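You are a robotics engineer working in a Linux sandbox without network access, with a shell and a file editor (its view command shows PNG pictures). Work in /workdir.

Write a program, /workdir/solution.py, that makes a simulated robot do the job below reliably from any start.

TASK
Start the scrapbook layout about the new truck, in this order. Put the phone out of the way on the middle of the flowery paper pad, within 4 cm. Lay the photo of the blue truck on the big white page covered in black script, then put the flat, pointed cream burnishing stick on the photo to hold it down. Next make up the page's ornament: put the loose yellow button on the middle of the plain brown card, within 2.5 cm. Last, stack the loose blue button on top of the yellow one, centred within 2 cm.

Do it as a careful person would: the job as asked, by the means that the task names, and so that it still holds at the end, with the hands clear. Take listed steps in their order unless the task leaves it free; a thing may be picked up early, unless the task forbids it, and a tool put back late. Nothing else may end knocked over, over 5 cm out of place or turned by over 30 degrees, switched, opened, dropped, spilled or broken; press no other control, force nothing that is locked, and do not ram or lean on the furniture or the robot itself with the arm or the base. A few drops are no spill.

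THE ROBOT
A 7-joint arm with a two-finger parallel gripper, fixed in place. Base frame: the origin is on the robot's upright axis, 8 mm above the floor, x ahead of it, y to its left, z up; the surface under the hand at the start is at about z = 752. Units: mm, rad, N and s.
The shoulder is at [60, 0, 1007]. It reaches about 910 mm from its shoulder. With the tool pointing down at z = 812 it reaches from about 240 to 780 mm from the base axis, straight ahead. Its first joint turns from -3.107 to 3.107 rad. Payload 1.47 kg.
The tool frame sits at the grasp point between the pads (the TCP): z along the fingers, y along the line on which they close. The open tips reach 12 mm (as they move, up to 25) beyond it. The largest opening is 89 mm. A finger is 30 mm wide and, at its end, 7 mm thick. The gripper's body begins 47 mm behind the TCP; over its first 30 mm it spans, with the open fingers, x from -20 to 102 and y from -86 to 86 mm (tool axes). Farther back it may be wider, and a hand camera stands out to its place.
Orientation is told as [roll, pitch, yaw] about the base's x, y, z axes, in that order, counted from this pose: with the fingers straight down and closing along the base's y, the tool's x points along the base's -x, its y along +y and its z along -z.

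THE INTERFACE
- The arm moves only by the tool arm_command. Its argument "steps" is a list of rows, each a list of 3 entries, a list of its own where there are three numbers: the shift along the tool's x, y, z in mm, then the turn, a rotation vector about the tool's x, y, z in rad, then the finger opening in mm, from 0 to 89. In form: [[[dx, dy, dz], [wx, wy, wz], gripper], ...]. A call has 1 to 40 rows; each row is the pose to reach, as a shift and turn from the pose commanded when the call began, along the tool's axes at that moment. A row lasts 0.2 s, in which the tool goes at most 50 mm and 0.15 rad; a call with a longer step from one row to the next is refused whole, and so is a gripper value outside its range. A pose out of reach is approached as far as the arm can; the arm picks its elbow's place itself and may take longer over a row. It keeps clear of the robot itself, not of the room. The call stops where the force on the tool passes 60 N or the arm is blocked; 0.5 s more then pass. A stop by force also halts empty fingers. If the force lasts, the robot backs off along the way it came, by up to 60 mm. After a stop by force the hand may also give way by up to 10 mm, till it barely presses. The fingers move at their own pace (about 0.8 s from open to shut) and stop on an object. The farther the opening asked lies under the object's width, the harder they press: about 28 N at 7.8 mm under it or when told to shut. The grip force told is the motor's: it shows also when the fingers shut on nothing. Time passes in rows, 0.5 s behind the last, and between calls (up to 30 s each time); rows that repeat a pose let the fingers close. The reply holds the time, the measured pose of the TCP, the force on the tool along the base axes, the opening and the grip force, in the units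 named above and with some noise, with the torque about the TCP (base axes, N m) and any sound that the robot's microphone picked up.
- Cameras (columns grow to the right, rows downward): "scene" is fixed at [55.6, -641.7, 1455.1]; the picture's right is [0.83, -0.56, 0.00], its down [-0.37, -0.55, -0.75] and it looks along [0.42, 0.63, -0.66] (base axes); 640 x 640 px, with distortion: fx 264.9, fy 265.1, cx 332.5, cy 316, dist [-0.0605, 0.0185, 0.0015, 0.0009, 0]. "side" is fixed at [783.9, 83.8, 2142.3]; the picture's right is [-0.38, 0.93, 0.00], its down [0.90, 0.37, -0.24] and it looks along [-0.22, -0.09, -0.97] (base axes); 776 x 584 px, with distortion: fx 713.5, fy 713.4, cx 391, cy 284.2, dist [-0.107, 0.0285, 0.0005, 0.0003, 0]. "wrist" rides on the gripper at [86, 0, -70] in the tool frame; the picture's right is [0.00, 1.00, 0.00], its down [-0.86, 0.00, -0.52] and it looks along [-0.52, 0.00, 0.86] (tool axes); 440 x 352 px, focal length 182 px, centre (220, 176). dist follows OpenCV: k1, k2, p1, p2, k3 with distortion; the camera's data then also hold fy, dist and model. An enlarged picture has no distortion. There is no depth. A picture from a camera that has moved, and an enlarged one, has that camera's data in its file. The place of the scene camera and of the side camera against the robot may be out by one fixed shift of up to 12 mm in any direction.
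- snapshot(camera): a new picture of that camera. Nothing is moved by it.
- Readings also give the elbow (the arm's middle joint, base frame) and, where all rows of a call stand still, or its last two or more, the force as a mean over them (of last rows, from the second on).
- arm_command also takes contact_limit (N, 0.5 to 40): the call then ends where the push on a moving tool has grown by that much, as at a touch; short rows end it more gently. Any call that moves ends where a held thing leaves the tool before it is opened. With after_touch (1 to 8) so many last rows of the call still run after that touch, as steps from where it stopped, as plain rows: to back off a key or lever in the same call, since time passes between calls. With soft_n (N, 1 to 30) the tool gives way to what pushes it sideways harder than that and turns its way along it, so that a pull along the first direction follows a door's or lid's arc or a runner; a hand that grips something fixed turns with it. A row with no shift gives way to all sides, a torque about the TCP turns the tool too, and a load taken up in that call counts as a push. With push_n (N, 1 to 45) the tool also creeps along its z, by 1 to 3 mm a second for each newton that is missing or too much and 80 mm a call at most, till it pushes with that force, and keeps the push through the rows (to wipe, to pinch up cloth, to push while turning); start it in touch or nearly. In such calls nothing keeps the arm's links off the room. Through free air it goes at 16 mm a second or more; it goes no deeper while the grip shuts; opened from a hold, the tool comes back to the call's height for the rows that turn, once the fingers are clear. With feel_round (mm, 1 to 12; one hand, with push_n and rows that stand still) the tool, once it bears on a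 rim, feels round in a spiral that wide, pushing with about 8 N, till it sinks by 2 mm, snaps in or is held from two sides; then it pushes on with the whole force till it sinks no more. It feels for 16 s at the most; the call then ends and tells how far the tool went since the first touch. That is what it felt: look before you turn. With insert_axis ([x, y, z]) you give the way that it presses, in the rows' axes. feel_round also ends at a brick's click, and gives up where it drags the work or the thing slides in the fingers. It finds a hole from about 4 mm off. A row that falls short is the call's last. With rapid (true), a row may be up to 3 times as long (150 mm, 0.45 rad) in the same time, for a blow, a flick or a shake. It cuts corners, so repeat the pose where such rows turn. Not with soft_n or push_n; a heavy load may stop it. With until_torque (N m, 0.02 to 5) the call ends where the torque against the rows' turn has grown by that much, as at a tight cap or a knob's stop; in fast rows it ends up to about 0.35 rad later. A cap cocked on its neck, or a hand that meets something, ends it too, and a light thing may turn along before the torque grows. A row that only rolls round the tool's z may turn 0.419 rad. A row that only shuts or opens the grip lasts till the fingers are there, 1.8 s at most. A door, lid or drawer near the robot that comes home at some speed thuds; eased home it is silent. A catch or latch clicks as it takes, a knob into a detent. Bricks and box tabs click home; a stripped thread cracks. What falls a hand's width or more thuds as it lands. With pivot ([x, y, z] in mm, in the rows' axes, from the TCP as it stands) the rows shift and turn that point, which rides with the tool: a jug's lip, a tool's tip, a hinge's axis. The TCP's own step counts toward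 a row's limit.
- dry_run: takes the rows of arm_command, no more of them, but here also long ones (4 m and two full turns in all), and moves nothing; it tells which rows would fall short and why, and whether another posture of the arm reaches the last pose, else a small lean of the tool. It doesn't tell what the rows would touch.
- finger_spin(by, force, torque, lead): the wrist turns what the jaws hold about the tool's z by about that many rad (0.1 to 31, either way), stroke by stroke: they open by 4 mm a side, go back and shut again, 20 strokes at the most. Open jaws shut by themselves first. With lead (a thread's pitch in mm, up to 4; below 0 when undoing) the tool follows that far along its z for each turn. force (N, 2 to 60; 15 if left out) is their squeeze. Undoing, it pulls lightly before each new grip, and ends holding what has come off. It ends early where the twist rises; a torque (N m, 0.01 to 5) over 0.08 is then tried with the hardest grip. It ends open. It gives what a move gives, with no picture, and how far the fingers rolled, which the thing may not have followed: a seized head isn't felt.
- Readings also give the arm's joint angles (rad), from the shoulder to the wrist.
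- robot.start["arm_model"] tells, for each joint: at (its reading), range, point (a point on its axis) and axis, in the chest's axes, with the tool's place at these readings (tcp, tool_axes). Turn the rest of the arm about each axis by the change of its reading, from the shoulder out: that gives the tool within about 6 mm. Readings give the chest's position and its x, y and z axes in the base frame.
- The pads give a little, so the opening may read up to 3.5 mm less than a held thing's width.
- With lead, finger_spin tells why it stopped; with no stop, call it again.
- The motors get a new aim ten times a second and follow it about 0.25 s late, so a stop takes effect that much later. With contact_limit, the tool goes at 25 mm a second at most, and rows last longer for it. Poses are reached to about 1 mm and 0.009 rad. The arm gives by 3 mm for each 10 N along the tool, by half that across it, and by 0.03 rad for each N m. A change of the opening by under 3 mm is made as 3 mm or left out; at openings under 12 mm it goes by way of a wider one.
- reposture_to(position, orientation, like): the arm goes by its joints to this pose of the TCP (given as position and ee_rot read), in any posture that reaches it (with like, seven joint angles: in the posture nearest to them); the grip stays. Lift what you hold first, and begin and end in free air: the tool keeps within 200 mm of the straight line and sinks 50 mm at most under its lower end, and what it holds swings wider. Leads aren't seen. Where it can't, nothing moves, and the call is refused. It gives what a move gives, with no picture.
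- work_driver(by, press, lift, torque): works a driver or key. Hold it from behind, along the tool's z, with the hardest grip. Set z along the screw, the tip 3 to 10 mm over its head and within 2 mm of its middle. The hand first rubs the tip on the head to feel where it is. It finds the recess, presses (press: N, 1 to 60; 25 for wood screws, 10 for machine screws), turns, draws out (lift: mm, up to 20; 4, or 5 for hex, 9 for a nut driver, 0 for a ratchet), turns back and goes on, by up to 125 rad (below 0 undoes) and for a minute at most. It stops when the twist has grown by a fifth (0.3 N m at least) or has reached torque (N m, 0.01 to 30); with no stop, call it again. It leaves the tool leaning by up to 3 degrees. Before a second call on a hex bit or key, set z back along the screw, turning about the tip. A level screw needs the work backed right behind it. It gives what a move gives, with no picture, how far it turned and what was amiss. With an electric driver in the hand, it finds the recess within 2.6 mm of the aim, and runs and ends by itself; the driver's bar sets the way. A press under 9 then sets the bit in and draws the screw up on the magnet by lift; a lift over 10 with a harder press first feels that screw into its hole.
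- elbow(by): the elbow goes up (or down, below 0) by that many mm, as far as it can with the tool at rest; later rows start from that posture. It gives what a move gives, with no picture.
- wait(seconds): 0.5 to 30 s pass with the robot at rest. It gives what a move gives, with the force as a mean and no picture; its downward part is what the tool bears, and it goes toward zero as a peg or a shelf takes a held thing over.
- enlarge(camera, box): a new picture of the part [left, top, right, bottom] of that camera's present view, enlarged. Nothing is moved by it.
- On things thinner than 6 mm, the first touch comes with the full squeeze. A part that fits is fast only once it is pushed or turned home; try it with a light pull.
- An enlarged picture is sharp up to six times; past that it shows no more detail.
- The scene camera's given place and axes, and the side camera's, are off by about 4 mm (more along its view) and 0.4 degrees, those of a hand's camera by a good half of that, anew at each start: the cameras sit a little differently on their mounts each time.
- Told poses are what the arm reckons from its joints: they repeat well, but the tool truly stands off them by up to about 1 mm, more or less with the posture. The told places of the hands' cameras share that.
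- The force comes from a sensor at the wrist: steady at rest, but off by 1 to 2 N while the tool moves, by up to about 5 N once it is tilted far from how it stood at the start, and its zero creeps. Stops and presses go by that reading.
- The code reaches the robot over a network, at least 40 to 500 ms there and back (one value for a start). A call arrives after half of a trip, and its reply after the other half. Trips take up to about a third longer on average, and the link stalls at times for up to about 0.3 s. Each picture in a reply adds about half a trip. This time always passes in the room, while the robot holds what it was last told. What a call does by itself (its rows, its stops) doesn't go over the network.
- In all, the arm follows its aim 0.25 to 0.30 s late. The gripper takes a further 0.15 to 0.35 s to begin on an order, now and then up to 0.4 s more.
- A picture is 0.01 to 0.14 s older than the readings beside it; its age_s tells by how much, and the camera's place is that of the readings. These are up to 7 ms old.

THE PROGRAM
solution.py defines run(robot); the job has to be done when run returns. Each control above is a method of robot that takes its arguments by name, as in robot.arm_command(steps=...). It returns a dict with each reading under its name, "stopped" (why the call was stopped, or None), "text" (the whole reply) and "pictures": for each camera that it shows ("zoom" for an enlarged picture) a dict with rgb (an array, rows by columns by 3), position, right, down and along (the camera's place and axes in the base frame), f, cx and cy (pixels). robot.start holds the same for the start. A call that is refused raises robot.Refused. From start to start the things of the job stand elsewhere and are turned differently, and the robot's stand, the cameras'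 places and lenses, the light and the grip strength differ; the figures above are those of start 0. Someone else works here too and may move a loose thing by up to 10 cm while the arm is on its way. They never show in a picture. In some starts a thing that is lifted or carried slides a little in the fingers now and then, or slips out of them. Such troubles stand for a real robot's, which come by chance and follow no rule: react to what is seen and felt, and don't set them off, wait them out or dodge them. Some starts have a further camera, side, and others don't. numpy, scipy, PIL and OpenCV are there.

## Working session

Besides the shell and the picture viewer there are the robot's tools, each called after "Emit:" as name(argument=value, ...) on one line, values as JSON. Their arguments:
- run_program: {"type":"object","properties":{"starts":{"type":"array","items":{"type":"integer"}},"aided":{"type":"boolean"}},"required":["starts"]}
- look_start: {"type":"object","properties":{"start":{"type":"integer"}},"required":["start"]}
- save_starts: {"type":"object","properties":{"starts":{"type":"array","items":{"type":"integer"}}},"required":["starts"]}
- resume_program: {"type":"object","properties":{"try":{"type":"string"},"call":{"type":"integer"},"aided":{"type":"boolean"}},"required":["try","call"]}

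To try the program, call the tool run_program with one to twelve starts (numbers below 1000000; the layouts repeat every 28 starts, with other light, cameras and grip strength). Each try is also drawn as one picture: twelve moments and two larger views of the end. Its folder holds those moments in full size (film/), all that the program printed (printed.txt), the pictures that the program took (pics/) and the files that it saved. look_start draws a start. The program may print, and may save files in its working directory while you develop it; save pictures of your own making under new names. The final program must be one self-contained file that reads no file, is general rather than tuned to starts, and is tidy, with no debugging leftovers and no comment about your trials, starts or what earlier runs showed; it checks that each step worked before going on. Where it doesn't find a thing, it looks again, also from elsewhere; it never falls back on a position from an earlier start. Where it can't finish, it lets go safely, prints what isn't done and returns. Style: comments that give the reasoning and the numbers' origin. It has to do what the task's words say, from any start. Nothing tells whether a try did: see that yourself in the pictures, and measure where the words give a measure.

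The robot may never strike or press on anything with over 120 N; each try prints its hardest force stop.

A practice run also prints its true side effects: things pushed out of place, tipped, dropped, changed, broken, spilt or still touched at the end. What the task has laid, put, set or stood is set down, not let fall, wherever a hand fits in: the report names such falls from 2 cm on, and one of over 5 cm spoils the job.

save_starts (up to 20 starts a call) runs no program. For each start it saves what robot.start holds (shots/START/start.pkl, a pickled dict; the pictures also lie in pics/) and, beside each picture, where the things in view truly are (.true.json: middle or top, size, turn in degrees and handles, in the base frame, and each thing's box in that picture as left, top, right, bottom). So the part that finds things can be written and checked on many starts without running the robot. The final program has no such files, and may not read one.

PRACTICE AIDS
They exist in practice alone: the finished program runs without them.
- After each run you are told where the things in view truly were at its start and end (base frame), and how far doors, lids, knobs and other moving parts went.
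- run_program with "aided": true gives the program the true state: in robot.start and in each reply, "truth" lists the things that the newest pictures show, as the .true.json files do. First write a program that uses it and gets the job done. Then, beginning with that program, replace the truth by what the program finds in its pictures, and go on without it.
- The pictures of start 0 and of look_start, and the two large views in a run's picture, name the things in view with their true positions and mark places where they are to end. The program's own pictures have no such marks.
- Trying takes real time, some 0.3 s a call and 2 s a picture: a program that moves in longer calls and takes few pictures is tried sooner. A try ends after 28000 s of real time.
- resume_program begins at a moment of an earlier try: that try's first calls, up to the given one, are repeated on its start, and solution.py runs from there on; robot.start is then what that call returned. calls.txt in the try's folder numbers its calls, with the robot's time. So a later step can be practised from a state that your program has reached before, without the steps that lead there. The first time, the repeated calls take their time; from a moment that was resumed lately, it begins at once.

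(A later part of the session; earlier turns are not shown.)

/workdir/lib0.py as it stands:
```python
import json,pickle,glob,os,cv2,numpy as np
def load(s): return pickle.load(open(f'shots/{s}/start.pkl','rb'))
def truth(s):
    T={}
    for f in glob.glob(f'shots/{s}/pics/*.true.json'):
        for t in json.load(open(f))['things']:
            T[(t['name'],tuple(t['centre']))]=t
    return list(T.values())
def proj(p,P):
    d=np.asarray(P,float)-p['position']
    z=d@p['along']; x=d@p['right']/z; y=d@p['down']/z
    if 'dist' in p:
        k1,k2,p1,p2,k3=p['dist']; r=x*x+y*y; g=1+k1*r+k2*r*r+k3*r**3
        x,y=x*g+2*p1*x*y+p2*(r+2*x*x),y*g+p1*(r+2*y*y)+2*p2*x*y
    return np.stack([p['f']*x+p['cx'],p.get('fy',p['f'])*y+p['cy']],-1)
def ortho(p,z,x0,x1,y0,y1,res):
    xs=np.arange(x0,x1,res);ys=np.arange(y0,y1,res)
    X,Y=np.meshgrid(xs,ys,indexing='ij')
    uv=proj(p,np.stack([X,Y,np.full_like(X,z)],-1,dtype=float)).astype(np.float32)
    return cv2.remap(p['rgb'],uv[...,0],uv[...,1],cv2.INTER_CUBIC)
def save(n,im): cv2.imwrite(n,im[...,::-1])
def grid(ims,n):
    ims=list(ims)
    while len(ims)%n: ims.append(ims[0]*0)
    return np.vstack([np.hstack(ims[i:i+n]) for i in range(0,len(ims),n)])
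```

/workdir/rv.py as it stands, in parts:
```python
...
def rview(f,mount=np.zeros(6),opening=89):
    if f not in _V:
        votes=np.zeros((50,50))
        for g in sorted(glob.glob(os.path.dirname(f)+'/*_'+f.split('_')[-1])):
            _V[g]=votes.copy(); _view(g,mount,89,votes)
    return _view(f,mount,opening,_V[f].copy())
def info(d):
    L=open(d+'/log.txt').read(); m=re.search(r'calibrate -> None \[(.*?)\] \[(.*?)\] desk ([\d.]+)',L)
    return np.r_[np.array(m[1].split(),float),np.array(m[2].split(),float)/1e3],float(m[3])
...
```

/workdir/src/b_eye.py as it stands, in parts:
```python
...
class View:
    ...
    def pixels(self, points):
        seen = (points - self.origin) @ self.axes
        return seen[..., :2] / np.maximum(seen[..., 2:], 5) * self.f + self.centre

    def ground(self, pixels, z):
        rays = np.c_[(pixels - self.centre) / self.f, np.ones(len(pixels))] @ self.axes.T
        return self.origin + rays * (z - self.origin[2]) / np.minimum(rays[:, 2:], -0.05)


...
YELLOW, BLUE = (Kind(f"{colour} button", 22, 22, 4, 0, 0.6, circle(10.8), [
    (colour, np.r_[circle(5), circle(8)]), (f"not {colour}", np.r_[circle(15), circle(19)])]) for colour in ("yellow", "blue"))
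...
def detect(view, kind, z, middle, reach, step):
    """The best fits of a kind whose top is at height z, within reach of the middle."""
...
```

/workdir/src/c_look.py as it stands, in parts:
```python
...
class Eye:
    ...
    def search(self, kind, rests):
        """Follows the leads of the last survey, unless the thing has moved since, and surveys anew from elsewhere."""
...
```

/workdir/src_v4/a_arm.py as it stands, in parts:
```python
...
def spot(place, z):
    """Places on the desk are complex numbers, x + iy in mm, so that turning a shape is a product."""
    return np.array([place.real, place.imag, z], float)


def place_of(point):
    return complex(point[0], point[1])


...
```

View /workdir/v/ink43.png

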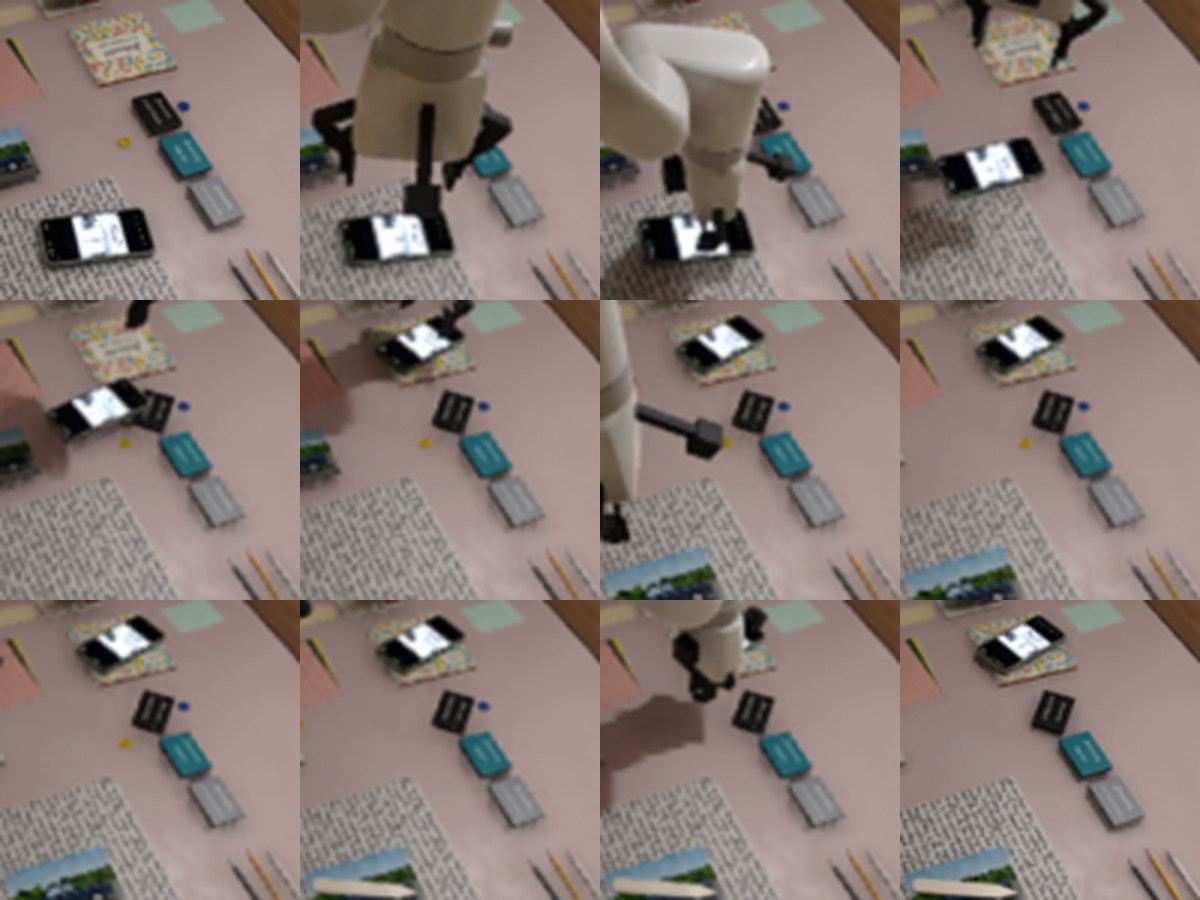

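```bash
cd /workdir && for r in 036_start42 038_start32; do echo == $r; grep -v "truth" runs/$r/log.txt | grep -E "leads|survey|spy stick|DROP stick" | cut -c1-260 | head -40; done
```

```text
== 036_start42
#13 survey -> None 
#13 leads page -> [<page 545.7,-133.5 a2 z760.0 s0.85> <page 650.6,-130.5 a2 z760.0 s0.39> <page 545.3,-212.2 a2 z760.0 s0.37>] 
#26 leads paper pad -> [<paper pad 737.2,286.3 a2 z759.8 s0.33>] 
#29 leads phone -> [<phone 523.9,-239.7 a36 z763.8 s0.78>] 
#84 leads page -> [<page 542.3,-138.6 a1 z752.8 s0.87> <page 542.0,-76.0 a1 z752.8 s0.53> <page 545.1,-212.7 a4 z752.8 s0.38>] 
#86 leads photo -> [<photo 498.1,99.6 a2 z752.8 s0.83>] 
#107 leads stick -> [<stick 467.8,517.8 a-3 z758.8 s0.42> <stick 471.9,656.2 a182 z758.8 s0.41> <stick 777.0,-47.3 a94 z758.8 s0.39>] 
#109 spy stick 468,518 110 [0] -> <stick 460.3,507.3 a2 z758.8 s0.44> 
#111 spy stick 460,507 110 [0] -> <stick 462.5,501.6 a3 z758.8 s0.30> 
#113 spy stick 472,656 110 [0] -> <stick 464.1,639.6 a184 z758.8 s0.46> 
#115 spy stick 464,640 110 [0] -> <stick 472.5,659.2 a183 z758.8 s0.35> 
#117 spy stick 777,-47 110 [0] -> <stick 794.9,-46.3 a93 z758.8 s0.34> 
#119 spy stick 777,-47 110 [0] -> <stick 766.1,66.6 a87 z758.8 s0.16> 
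#132 survey -> None 
#132 leads stick -> [<stick 393.4,47.3 a194 z758.8 s0.73> <stick 696.6,514.2 a6 z758.8 s0.42> <stick 477.0,514.0 a359 z758.8 s0.41>] 
#134 spy stick 393,47 110 [0] -> <stick 391.2,46.3 a194 z758.8 s0.84> 
#137 spy stick 391,46 15 [0.0] -> <stick 394.0,47.7 a194 z758.8 s0.74> 
#145 DROP stick P(469,-16,805.2 h-0.02 l-0.01,0.01)
#150 spy stick 469,-16 110 [0] -> <stick 442.7,10.5 a183 z758.8 s0.76> 
#152 spy stick 443,11 110 [0] -> <stick 443.6,9.9 a183 z758.8 s0.81> 
#155 spy stick 444,10 15 [0.0] -> <stick 446.2,10.9 a184 z758.8 s0.68> 
#163 DROP stick P(498,-50,805.7 h-0.12 l-0.00,0.01)
#168 spy stick 497,-50 110 [0] -> <stick 473.9,-20.8 a178 z758.8 s0.72> 
#170 spy stick 474,-21 110 [0] -> <stick 473.9,-20.7 a179 z758.8 s0.73> 
#173 spy stick 474,-21 15 [0.0] -> <stick 476.5,-20.7 a178 z758.8 s0.48> 
#187 spy stick 546,-143 110 [0] -> <stick 542.9,-140.9 a159 z758.8 s0.68> 
#187 leads card -> [<card 390.1,305.9 a6 z752.8 s0.94>] 
#189 leads yellow button -> [] 
#202 survey -> None 
#202 leads yellow button -> [<yellow button 687.1,-471.7 a0 z756.8 s0.36>] 
#219 survey -> None 
#219 leads yellow button -> [<yellow button 705.8,-47.8 a0 z756.8 s0.77> <yellow button 470.7,-508.4 a0 z756.8 s0.38> <yellow button 830.8,-510.9 a0 z756.8 s0.31>] 
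#295 leads blue button -> [] 
#308 survey -> None 
#308 leads blue button -> [<blue button 781.9,177.8 a0 z756.8 s0.77>] 
#388 spy stick 543,-141 110 [0] -> <stick 542.5,-141.3 a159 z758.8 s0.68> 
== 038_start32
#13 survey -> None 
#13 leads page -> [<page 429.5,-252.0 a-1 z760.0 s0.89> <page 422.0,-179.6 a86 z760.0 s0.49> <page 332.0,-248.4 a89 z760.0 s0.41>] 
#26 leads paper pad -> [<paper pad 666.6,137.7 a9 z770.7 s0.37>] 
#29 leads phone -> [<phone 519.2,-213.7 a175 z774.7 s0.76>] 
#84 leads page -> [<page 429.5,-246.9 a0 z763.7 s0.89> <page 421.2,-175.5 a86 z763.7 s0.47> <page 332.9,-249.3 a90 z763.7 s0.41>] 
#86 leads photo -> [<photo 394.9,-7.7 a-3 z763.7 s0.82>] 
#107 leads stick -> [<stick 403.3,539.6 a359 z769.7 s0.40> <stick 403.1,407.4 a538 z769.7 s0.40> <stick 285.9,-13.0 a345 z769.7 s0.39>] 
#109 spy stick 403,540 110 [0] -> <stick 398.1,534.7 a361 z769.7 s0.50> 
#111 spy stick 398,535 110 [0] -> <stick 370.6,556.7 a359 z769.7 s0.30> 
#113 spy stick 403,407 110 [0] -> <stick 392.7,407.6 a356 z769.7 s0.50> 
#115 spy stick 393,408 110 [0] -> <stick 396.5,397.0 a357 z769.7 s0.32> 
#117 spy stick 286,-13 110 [0] -> <stick 277.3,-13.1 a161 z769.7 s0.90> 
#120 spy stick 277,-13 15 [0.0] -> <stick 279.8,-15.0 a162 z769.7 s0.70> 
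#128 DROP stick P(327,-68,816.4 h-0.35 l0.00,-0.01)
#133 spy stick 327,-69 110 [0] -> <stick 307.9,-47.1 a159 z769.7 s0.91> 
#135 spy stick 308,-47 110 [0] -> <stick 307.7,-47.3 a159 z769.7 s0.91> 
#138 spy stick 308,-47 15 [0.0] -> <stick 311.2,-49.2 a160 z769.7 s0.66> 
#146 DROP stick P(366,-133,815.5 h-0.38 l-0.01,0.01)
#151 spy stick 366,-133 110 [0] -> <stick 339.5,-103.2 a159 z769.7 s0.75> 
#153 spy stick 340,-103 110 [0] -> <stick 339.1,-103.0 a159 z769.7 s0.68> 
#156 spy stick 339,-103 15 [0.0] -> <stick 339.8,-104.0 a160 z769.7 s0.49> 
#170 spy stick 425,-246 110 [0] -> <stick 424.9,-244.9 a157 z769.7 s0.67> 
#170 leads card -> [<card 306.8,209.2 a0 z763.7 s0.93> <card 139.9,-149.1 a1 z763.7 s0.34> <card 499.9,-644.4 a99 z763.7 s0.29>] 
#172 leads yellow button -> [<yellow button 790.6,-114.0 a0 z767.7 s0.73> <yellow button 672.3,-644.7 a0 z767.7 s0.49> <yellow button 910.1,338.9 a0 z767.7 s0.30>] 
#248 leads blue button -> [<blue button 774.0,7.8 a0 z767.7 s0.71> <blue button 451.2,-15.0 a0 z767.7 s0.45>] 
#312 spy stick 425,-245 110 [0] -> <stick 424.8,-245.0 a156 z769.7 s0.67> 
```

```bash
cd /workdir && cat rv.py t13.py t14.py ed.py; grep -h "leads stick" runs/03[0-8]*/log.txt | cut -c1-200
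```

```text
# load a run's pictures as Views
import json,glob,os,re,sys
exec(''.join(open(f'src/{n}.py').read() for n in ('a_arm','b_eye','c_look','d_job')))
from lib0 import save,grid
def pic(f):
    p=json.load(open(f[:-4]+'.json')); p['rgb']=cv2.imread(f)[...,::-1].copy(); return p
def cam(p): return np.array(p['position']),np.array([p[k] for k in ('right','down','along')]).T
CT=np.array([[0,1,0],[-.857,0,-.515],[-.515,0,.857]]).T
_V={}
def _view(f,mount,opening,votes):
    p=pic(f); o,A=cam(p); ax=A@CT.T
    return View(p,mount,Pose.from_axes(o-ax@[86,0,-70],ax),opening,votes)
def rview(f,mount=np.zeros(6),opening=89):
    if f not in _V:
        votes=np.zeros((50,50))
        for g in sorted(glob.glob(os.path.dirname(f)+'/*_'+f.split('_')[-1])):
            _V[g]=votes.copy(); _view(g,mount,89,votes)
    return _view(f,mount,opening,_V[f].copy())
def info(d):
    L=open(d+'/log.txt').read(); m=re.search(r'calibrate -> None \[(.*?)\] \[(.*?)\] desk ([\d.]+)',L)
    return np.r_[np.array(m[1].split(),float),np.array(m[2].split(),float)/1e3],float(m[3])
def gray(a,lo=0,hi=1): return np.repeat((np.clip((a-lo)/(hi-lo),0,1)*255).astype(np.uint8)[...,None],3,2)
NAMES={'page':'script scrapbook page','phone':'phone','paper pad':'paper pad','photo':'truck photo','stick':'paper burnisher','card':'kraft card'}
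def first_truth(d):
    T={}
    for m in re.finditer(r'^#(\d+) +truth (.*?) \[(.*?)\]',open(d+'/log.txt').read(),re.M):
        T.setdefault(m[2],[]).append(complex(*eval(m[3])[:2]))
    return T
def surveys():
    import dl
    for s in dl.SS:
        d=dl.data(s); V=[]; votes=np.zeros((50,50))
        for e in d['D'][:6]:
            p=e['pic']; o,A=cam(p); ax=A@CT.T; V.append(View(p,np.zeros(6),Pose.from_axes(o-ax@[86,0,-70],ax),89,votes))
        T={}
        for t in d['T']: T.setdefault(t['name'],[]).append(complex(*t['centre'][:2]))
        yield f'd{s}',V,dl.get(d,'script scrapbook page')[0]['centre'][2],T
    for d in sorted(glob.glob('runs/*')):
        F=sorted(glob.glob(d+'/pics/*_wrist.png'))[1:7]
        if len(F)<6 or not os.path.exists(d+'/log.txt') or 'calibrate' not in open(d+'/log.txt').read(): continue
        m,z=info(d); yield d[5:],[rview(f,m) for f in F],z,first_truth(d)
class FakeArm:
    def polar(s,p): return np.hypot(p[0]-60,p[1]),0
def eye_of(V,z):
    e=Eye.__new__(Eye); e.survey_views=V; e.desk=z; e.arm=FakeArm(); return e
def spies(d):
    """each logged spy with the picture it used"""
    calls=[l.split() for l in open(d+'/calls.txt') if l[0].isdigit()]
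    N=[int(c[0]) for c in calls if c[3] in('snapshot','enlarge')]
    F=sorted(f for f in glob.glob(d+'/pics/*.png') if '/000_' not in f)
    if len(F)!=len(N): return
    F=dict(zip(N,F)); K={k.name:k for k in (PAGE,PAD,PHONE,PHOTO,STICK,CARD,YELLOW,BLUE)}
    for m in re.finditer(r'^#(\d+) spy (.*?) (-?\d+),(-?\d+) (\d+) \[(.*?)\]( *)-> <.* (-?[\d.]+),(-?[\d.]+) a.* s(\d\.\d+)>',open(d+'/log.txt').read(),re.M):
        n=max(k for k in F if k<=int(m[1]))
        yield dict(n=n,f=F[n],kind=K[m[2]],place=complex(int(m[3]),int(m[4])),reach=int(m[5]),rests=tuple(map(float,m[6].split())),under=len(m[7])>1,got=complex(float(m[8]),float(m[9])),score=float(m[10]))
from rv import *
K=[globals()[k] for k in sys.argv[1:]]
for n,V,z,T in surveys():
    e=eye_of(V,z); o=[]
    for k in K:
        L=e.leads(k); t=T[NAMES[k.name]][0]
        g=[l for l in L if abs(l.place-t)<25]; b=[l.score for l in L if abs(l.place-t)>=25 and (k is not PAGE or abs(l.place-t)>200)]
        o.append(f"{k.name} {g[0].score if g else 0:.2f} e{abs(g[0].place-t) if g else 0:.0f} / {max(b,default=0):.2f}")
    print(n,' | '.join(o))
from rv import *
from multiprocessing import Pool
cv2.setNumThreads(1)
K=[globals()[k] for k in sys.argv[2:]]
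def one(d):
    if not os.path.exists(d+'/log.txt') or 'calibrate' not in open(d+'/log.txt').read() or len(glob.glob(d+'/pics/*'))<20: return
    m,z=info(d); e=eye_of([],z); o=[]
    for s in [s for s in spies(d) if any(s['kind'] is k for k in K) and not s['under']][:14]:
        f=e.spy(s['kind'],s['place'],s['reach'],s['rests'],rview(s['f'],m,89 if s['reach']>20 else min(89,s['kind'].width+16)))
        o.append(f"{s['score']*100:.0f}>{f.score*100:.0f}"+(f"({abs(f.place-s['got']):.0f}mm)" if abs(f.place-s['got'])>2 else ''))
    if o: return d[5:]+' '+' '.join(o)
for r in Pool(2).imap(one,sorted(glob.glob(f'runs/{sys.argv[1]}*'))):
    if r: print(r,flush=True)
def edit(f,*pairs):
    s=open(f).read()
    for a,b in zip(pairs[::2],pairs[1::2]):
        assert s.count(a)==1,(s.count(a),a)
        s=s.replace(a,b)
    open(f,'w').write(s)
def between(f,a,b,new):
    s=open(f).read(); i=s.index(a); j=s.index(b,i) if b else len(s)
    open(f,'w').write(s[:i]+new+s[j:])
#71 leads stick -> [<stick 402.7,66.8 a39 z762.0 s0.79> <stick 533.3,-51.7 a534 z762.0 s0.41> <stick 560.4,400.8 a176 z762.0 s0.39>] 
#72 leads stick -> [<stick 350.9,-20.6 a231 z763.1 s0.54> <stick 432.5,400.5 a0 z763.1 s0.42> <stick 760.3,-349.3 a273 z763.1 s0.38>] 
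#72 leads stick -> [<stick 270.5,113.8 a91 z774.1 s0.83> <stick 426.8,442.8 a182 z774.1 s0.45> <stick 315.0,-138.2 a262 z774.1 s0.38>] 
#71 leads stick -> [<stick 307.0,51.5 a347 z769.1 s0.50> <stick 690.8,-370.8 a268 z769.1 s0.36> <stick 424.7,-35.6 a355 z769.1 s0.35>] 
#71 leads stick -> [<stick 431.0,169.9 a250 z764.3 s0.89> <stick 515.0,515.7 a357 z764.3 s0.39> <stick 686.8,284.9 a94 z764.3 s0.33>] 
#72 leads stick -> [<stick 224.3,326.7 a215 z760.4 s0.76> <stick 398.7,331.0 a50 z760.4 s0.44> <stick 666.2,478.1 a143 z760.4 s0.42>] 
#71 leads stick -> [<stick 452.2,70.0 a182 z775.3 s0.85> <stick 522.2,538.3 a360 z775.3 s0.35> <stick 818.5,-363.0 a273 z775.3 s0.32>] 
#116 leads stick -> [<stick 515.2,413.4 a354 z775.3 s0.36> <stick 528.2,549.6 a180 z775.3 s0.30> <stick 842.3,-363.9 a262 z775.3 s0.29>] 
#141 leads stick -> [<stick 512.8,414.2 a-2 z775.3 s0.34> <stick 526.2,550.3 a180 z775.3 s0.32> <stick 843.2,-361.9 a263 z775.3 s0.28>] 
#166 leads stick -> [<stick 818.0,-358.1 a273 z775.3 s0.34> <stick 522.1,538.1 a360 z775.3 s0.32> <stick 346.8,488.7 a271 z775.3 s0.32>] 
#191 leads stick -> [<stick 512.7,414.1 a-2 z775.3 s0.41> <stick 526.8,549.8 a179 z775.3 s0.36> <stick 428.2,491.0 a270 z775.3 s0.32>] 
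#72 leads stick -> [<stick 283.5,40.9 a82 z772.6 s0.82> <stick 420.9,458.3 a0 z772.6 s0.38> <stick 739.7,-306.0 a272 z772.6 s0.36>] 
#71 leads stick -> [<stick 379.7,142.0 a179 z759.2 s0.91> <stick 464.3,473.6 a179 z759.2 s0.39> <stick 450.5,19.7 a176 z759.2 s0.35>] 
#72 leads stick -> [<stick 317.2,156.4 a0 z769.6 s0.69> <stick 466.8,406.9 a351 z769.6 s0.30> <stick 685.2,-399.1 a267 z769.6 s0.25>] 
#89 leads stick -> [<stick 370.2,-6.7 a177 z761.1 s0.64> <stick 694.3,-487.6 a268 z761.1 s0.51> <stick 456.7,338.0 a350 z761.1 s0.39>] 
#89 leads stick -> [<stick 279.3,96.8 a329 z762.7 s0.82> <stick 416.8,-63.1 a537 z762.7 s0.49> <stick 702.8,-395.5 a271 z762.7 s0.42>] 
#89 leads stick -> [<stick 372.8,7.0 a0 z769.9 s0.85> <stick 777.1,-388.4 a268 z769.9 s0.45> <stick 393.8,-165.3 a259 z769.9 s0.45>] 
#89 leads stick -> [<stick 310.9,113.7 a228 z769.9 s0.83> <stick 402.4,463.5 a-0 z769.9 s0.53> <stick 628.8,468.0 a180 z769.9 s0.43>] 
#107 leads stick -> [<stick 281.2,-17.2 a520 z770.2 s0.44> <stick 609.6,396.1 a178 z770.2 s0.42> <stick 386.4,426.3 a356 z770.2 s0.39>] 
#107 leads stick -> [<stick 467.8,517.8 a-3 z758.8 s0.42> <stick 471.9,656.2 a182 z758.8 s0.41> <stick 777.0,-47.3 a94 z758.8 s0.39>] 
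#132 leads stick -> [<stick 393.4,47.3 a194 z758.8 s0.73> <stick 696.6,514.2 a6 z758.8 s0.42> <stick 477.0,514.0 a359 z758.8 s0.41>] 
#107 leads stick -> [<stick 403.3,539.6 a359 z769.7 s0.40> <stick 403.1,407.4 a538 z769.7 s0.40> <stick 285.9,-13.0 a345 z769.7 s0.39>] 
#107 leads stick -> [<stick 302.2,53.0 a347 z770.5 s0.62> <stick 423.9,-36.2 a353 z770.5 s0.46> <stick 689.3,-384.9 a268 z770.5 s0.42>] 
#105 leads stick -> [<stick 208.1,279.2 a269 z761.5 s0.62> <stick 702.1,-273.2 a274 z761.5 s0.45> <stick 385.1,631.3 a184 z761.5 s0.44>] 
```

```bash
cd /workdir && cat > t28.py <<'E'
import glob,re,collections,numpy as np
S=collections.defaultdict(list); LS=collections.defaultdict(list)
for d in sorted(glob.glob('runs/0[23]*')):
    try: L=open(d+'/log.txt').read().splitlines()
    except: continue
    if not any('calibrate' in l for l in L) or int(d[5:8])<28: continue
    seen=set()
    for i,l in enumerate(L):
        m=re.match(r'#\d+ spy (.*?) -?\d+,-?\d+ 110 .*s(\d\.\d+)>',l)
        if m and m[1] not in seen: seen.add(m[1]); S[m[1]].append(float(m[2]))
        m=re.match(r'#\d+ leads (.*?) -> \[(.*)\]',l)
        if m: 
            s=re.search(r's(\d\.\d+)>',m[2]); LS[m[1]].append(float(s[1]) if s else 0)
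    print(d, sum('survey' in l for l in L), end='; ')
print()
for k in S: print(k,'close',*['%d'%(100*s) for s in sorted(S[k])]); print('   lead',*['%d'%(100*s) for s in sorted(LS[k])][:16])
E
python t28.py; grep -E "truth button" runs/036_start42/log.txt | head -5; ls runs/036_start42/pics/*wrist.png | tr '\n' ' ' | sed 's/runs.036_start42.pics.//g'
```

```text
runs/031_start11 1; runs/031_start12 1; runs/031_start13 1; runs/031_start15 1; runs/031_start9 1; runs/032_start16 1; runs/032_start17 5; runs/032_start18 1; runs/032_start20 1; runs/032_start21 1; runs/033_start22 1; runs/033_start24 1; runs/033_start25 1; runs/033_start27 1; runs/036_start32 1; runs/036_start42 5; runs/036_start43 1; runs/036_start51 1; runs/038_start32 1; runs/038_start43 1; runs/038_start51 1; 
paper pad close 51 51 53 55 57 57 59 59 60 60 60 60 61 61 64 66 66 66 66 66 67
   lead 33 36 37 39 39 39 42 42 42 45 45 46 46 51 51 51
phone close 75 78 78 79 79 79 80 80 81 81 81 82 82 82 82 82 82 83 83 83 83
   lead 73 73 73 74 75 75 75 75 75 75 76 76 76 76 76 78
page close 99 99 100 100 100 100 100 100 100 100 100 100 100 100 100 100 100 100 100
   lead 77 78 82 83 83 84 85 86 86 86 86 87 89 89 89 89
photo close 76 81 84 88 89 89 89 90 90 91 91 91 92 92 92 92 92 92 93
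   lead 71 76 79 80 81 81 81 82 82 82 82 82 82 83 83 83
stick close 44 50 61 62 70 70 79 80 88 90 90 90 91 91 91 92 92 93 94
   lead 34 34 36 40 41 42 44 50 54 62 62 64 69 73 76 79
card close 96 96 96 96 96 96 96 96 96 96 97 97 97 97 97 97
   lead 93 93 93 93 93 93 93 93 94 94 94 94 94 94 94 94
yellow button close 14 85 93 95 96 97 97 97 97 97 97 97 97 97 97 97
   lead 0 36 52 72 72 73 75 77 79 79 82 82 82 86 86 88
blue button close 96 97 97 97 97 97 97 97 97 97 97 97 97 97 97
   lead 0 65 71 71 77 81 81 83 86 86 88 88 90 90 92 92
stick on its edge close 56
   lead
#1    truth button [704.0, -49.0, 754.0] 1.0 0
#1    truth button [782.0, 178.0, 754.0] 83.0 0
#229    truth button [704.0, -48.0, 781.0] 1.0 0
#230    truth button [660.0, 48.0, 781.0] 9.0 0
#231    truth button [660.0, 48.0, 754.0] 7.0 0
000_wrist.png 003_wrist.png 006_wrist.png 009_wrist.png 011_wrist.png 014_wrist.png 016_wrist.png 155_wrist.png 157_wrist.png 159_wrist.png 161_wrist.png 163_wrist.png 166_wrist.png 233_wrist.png 235_wrist.png 237_wrist.png 239_wrist.png 241_wrist.png 243_wrist.png 251_wrist.png 253_wrist.png 255_wrist.png 257_wrist.png 259_wrist.png 261_wrist.png 332_wrist.png 345_wrist.png 347_wrist.png 349_wrist.png 351_wrist.png 353_wrist.png 356_wrist.png 
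```

```bash
cd /workdir && export OMP_NUM_THREADS=1 && cat > t29.py <<'E'
from rv import *
d='runs/036_start42'; m,z=info(d)
F=[f for f in sorted(glob.glob(d+'/pics/*_wrist.png'))[1:] if '332_' not in f]
tiles=[]
for i,f in enumerate(F):
    v=rview(f,m)
    for kind,p in ((YELLOW,704-49j),(BLUE,782+178j)):
        u=v.pixels(spot(p,z+2))
        if 0<u[0]<440 and 0<u[1]<352:
            r=detect(v,kind,z+4,p,20,2.0); s=max([x.score for x in r],default=0)
            mid=place_of(v.ground(v.centre[None]*[1,.85],z)[0])
            full=detect(v,kind,z+4,mid,400,2.0)
            print(i//6,f[-13:],kind.name,u.round(),v.clear[int(u[1]),int(u[0])],f'{s:.2f}',f'{abs(p-mid):.0f}',[f'{x.place:.0f} {x.score:.2f}' for x in full])
            c=cv2.getRectSubPix(v.rgb,(60,60),tuple(map(float,u))); c=cv2.resize(c,(180,180),interpolation=cv2.INTER_CUBIC)
            cv2.putText(c,f[-13:-10]+f' {s:.2f}',(2,14),0,.5,(255,255,0),1); tiles.append(c)
while len(tiles)%7: tiles.append(tiles[0]*0)
cv2.imwrite('v/b42.png',np.vstack([np.hstack(tiles[i:i+7]) for i in range(0,len(tiles),7)])[...,::-1])
E
python t29.py
```

```text
0 003_wrist.png yellow button [117. 147.] 1 0.00 238 ['471-508j 0.38', '830-510j 0.31', '653-482j 0.19']
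0 003_wrist.png blue button [ 14. 159.] 1 0.83 476 ['554+94j 0.42', '542-259j 0.22', '513-571j 0.14']
0 006_wrist.png yellow button [307. 143.] 1 0.78 204 ['706-48j 0.78', '633+361j 0.06', '505+364j 0.06']
0 006_wrist.png blue button [221.  87.] 1 0.00 146 ['553+87j 0.40', '440+81j 0.11', '455+79j 0.09']
0 009_wrist.png blue button [425. 163.] 1 0.82 481 ['569+137j 0.09', '549+136j 0.03', '527+136j 0.06']
1 155_wrist.png yellow button [213. 128.] 1 0.01 52 ['677+328j 0.10', '831-323j 0.03', '827-185j 0.02']
1 155_wrist.png blue button [110. 104.] 1 0.77 271 ['782+178j 0.76', '601-154j 0.36', '767+279j 0.24']
1 157_wrist.png yellow button [395. 190.] 1 0.83 411 ['445+686j 0.15', '262+513j 0.11', '641+691j 0.08']
1 157_wrist.png blue button [333. 105.] 1 0.37 277 ['784+179j 0.37', '771+266j 0.25', '801+38j 0.06']
2 233_wrist.png yellow button [ 31. 198.] 1 0.71 444 ['687-472j 0.36', '705-655j 0.28', '473-504j 0.22']
2 235_wrist.png yellow button [212. 129.] 1 0.00 51 ['676+327j 0.11', '822-324j 0.06', '684+231j 0.03']
2 235_wrist.png blue button [109. 105.] 1 0.80 272 ['782+178j 0.79', '767+279j 0.27', '523-159j 0.12']
2 237_wrist.png yellow button [395. 190.] 1 0.84 412 ['444+682j 0.11', '489+681j 0.07', '639+693j 0.10']
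2 237_wrist.png blue button [334. 105.] 1 0.40 279 ['784+179j 0.41', '773+268j 0.20', '801+38j 0.06']
3 251_wrist.png yellow button [116. 147.] 1 0.00 237 ['471-509j 0.38', '831-511j 0.30', '654-484j 0.14']
3 251_wrist.png blue button [ 11. 160.] 1 0.84 476 ['513-571j 0.14', '460-532j 0.12', '513-571j 0.14']
3 253_wrist.png yellow button [310. 143.] 1 0.78 206 ['706-48j 0.77', '632+361j 0.07', '504+364j 0.06']
3 253_wrist.png blue button [222.  85.] 1 0.00 147 ['768+273j 0.18', '527-161j 0.18', '611-100j 0.07']
3 255_wrist.png blue button [430. 162.] 1 0.84 483 ['709+285j 0.03', '739+304j 0.02', '724+244j 0.02']
4 345_wrist.png yellow button [213. 128.] 1 0.00 52 ['677+328j 0.09', '832-323j 0.02', '684+231j 0.04']
4 345_wrist.png blue button [110. 104.] 1 0.79 271 ['782+178j 0.78', '767+279j 0.24', '525-160j 0.15']
4 347_wrist.png yellow button [396. 190.] 1 0.00 413 ['390+306j 0.93', '446+682j 0.12', '258+481j 0.15']
4 347_wrist.png blue button [334. 105.] 1 0.47 278 ['784+180j 0.47', '772+267j 0.22', '801+37j 0.05']
```

View /workdir/v/b42.png

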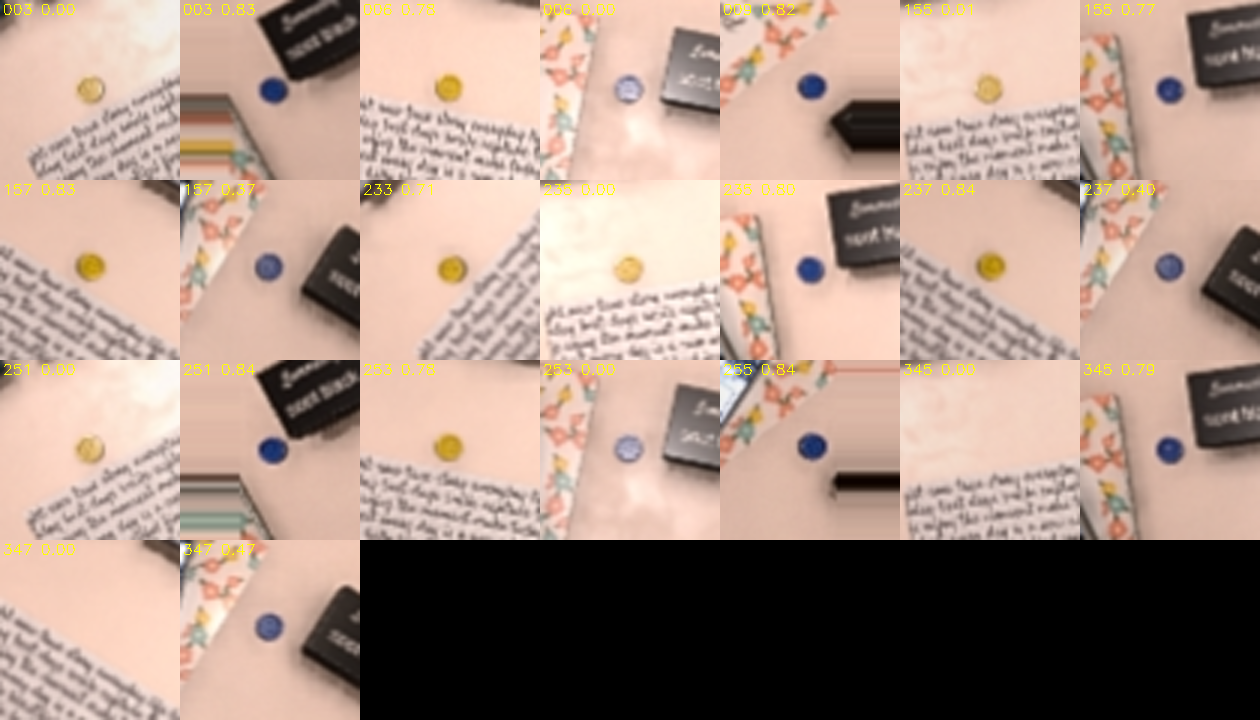

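```bash
cd /workdir && cat > t30.py <<'E'
import glob,re,collections,numpy as np
S=collections.defaultdict(list)
for d in sorted(glob.glob('runs/0[23]*')):
    try: L=open(d+'/log.txt').read().splitlines()
    except: continue
    if not any('calibrate' in l for l in L) or int(d[5:8])<22: continue
    for i,l in enumerate(L):
        m=re.match(r'#(\d+) spy (.*?) -?\d+,-?\d+ (\d+) \[.*?\]( *)->.*s(\d\.\d+)>',l)
        if m: S[m[2],m[3],len(m[4])>1].append((float(m[5]),d[5:]+'#'+m[1]))
for k in sorted(S): print(k,len(S[k]),'med %.2f'%np.median([s for s,_ in S[k]]),*['%d:%s'%(100*s,n.replace('_start','s')) for s,n in sorted(S[k])[:6]])
E
python t30.py
```

```text
('blue button', '110', False) 91 med 0.97 6:036s42#326 55:036s42#330 89:036s42#342 90:036s42#328 93:036s42#344 95:022s10#190
('blue button', '15', False) 35 med 0.96 88:033s22#276 91:036s42#333 93:036s42#347 94:031s11#119 94:031s12#134 94:032s20#116
('blue button', '6', False) 40 med 0.46 18:022s6#151 20:033s27#252 21:022s3#124 22:022s1#150 22:031s15#127 22:032s20#123
('card', '110', False) 21 med 0.96 95:022s10#90 96:022s1#116 96:022s6#117 96:031s12#93 96:032s16#93 96:032s20#89
('card', '110', True) 62 med 0.97 63:022s6#129 67:033s22#240 76:022s1#128 79:022s10#150 82:032s21#106 85:031s12#119
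('page', '110', False) 76 med 0.38 8:022s9#59 9:022s9#51 9:022s9#55 11:022s9#84 12:022s5#52 12:022s5#54
('page', '110', True) 44 med 0.92 87:031s12#155 88:038s32#107 90:022s3#138 90:022s4#233 90:031s12#72 90:032s20#137
('paper pad', '110', False) 28 med 0.60 51:031s12#29 51:036s42#29 52:022s3#27 53:031s9#29 55:022s4#27 55:033s22#29
('paper pad', '110', True) 46 med 0.42 26:032s20#48 30:022s10#46 32:022s10#184 34:022s3#46 34:031s12#153 34:036s42#84
('phone', '110', False) 125 med 0.78 62:033s25#49 64:036s43#67 66:036s32#67 67:036s51#49 68:038s43#67 70:033s25#47
('phone', '15', False) 58 med 0.69 34:033s25#52 40:036s32#70 41:033s22#52 41:036s32#52 44:022s4#49 45:036s43#70
('photo', '110', False) 68 med 0.79 28:033s25#267 44:032s20#137 47:022s1#164 47:031s9#140 49:022s10#186 50:022s6#165
('photo', '110', True) 51 med 0.80 48:033s25#269 52:033s25#145 59:032s20#139 60:032s20#87 61:031s9#142 61:031s9#90
('photo', '15', False) 24 med 0.86 64:032s20#55 65:022s1#54 72:022s10#53 75:038s51#89 78:031s11#55 79:031s13#56
('stick', '110', False) 185 med 0.64 0:022s4#106 0:022s6#79 0:032s17#174 7:022s1#78 11:022s1#76 14:022s4#104
('stick', '15', False) 60 med 0.70 0:032s18#102 0:032s18#108 0:032s18#114 0:032s18#120 0:032s18#126 0:032s18#132
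('stick on its edge', '110', False) 3 med 0.56 50:032s17#95 56:032s17#93 56:032s17#97
('yellow button', '110', False) 99 med 0.97 14:036s42#204 19:036s42#206 21:022s4#168 23:022s4#170 84:038s51#178 85:038s51#162
('yellow button', '110', True) 63 med 0.03 0:031s9#136 0:031s9#144 0:032s21#138 0:032s21#146 0:036s42#382 0:036s42#390
('yellow button', '15', False) 50 med 0.96 88:033s22#233 89:036s32#259 92:033s27#169 92:033s27#187 93:022s10#143 93:033s22#215
('yellow button', '6', False) 41 med 0.61 21:022s3#102 21:033s22#240 23:022s1#128 23:022s6#129 23:032s20#101 25:031s9#104
```

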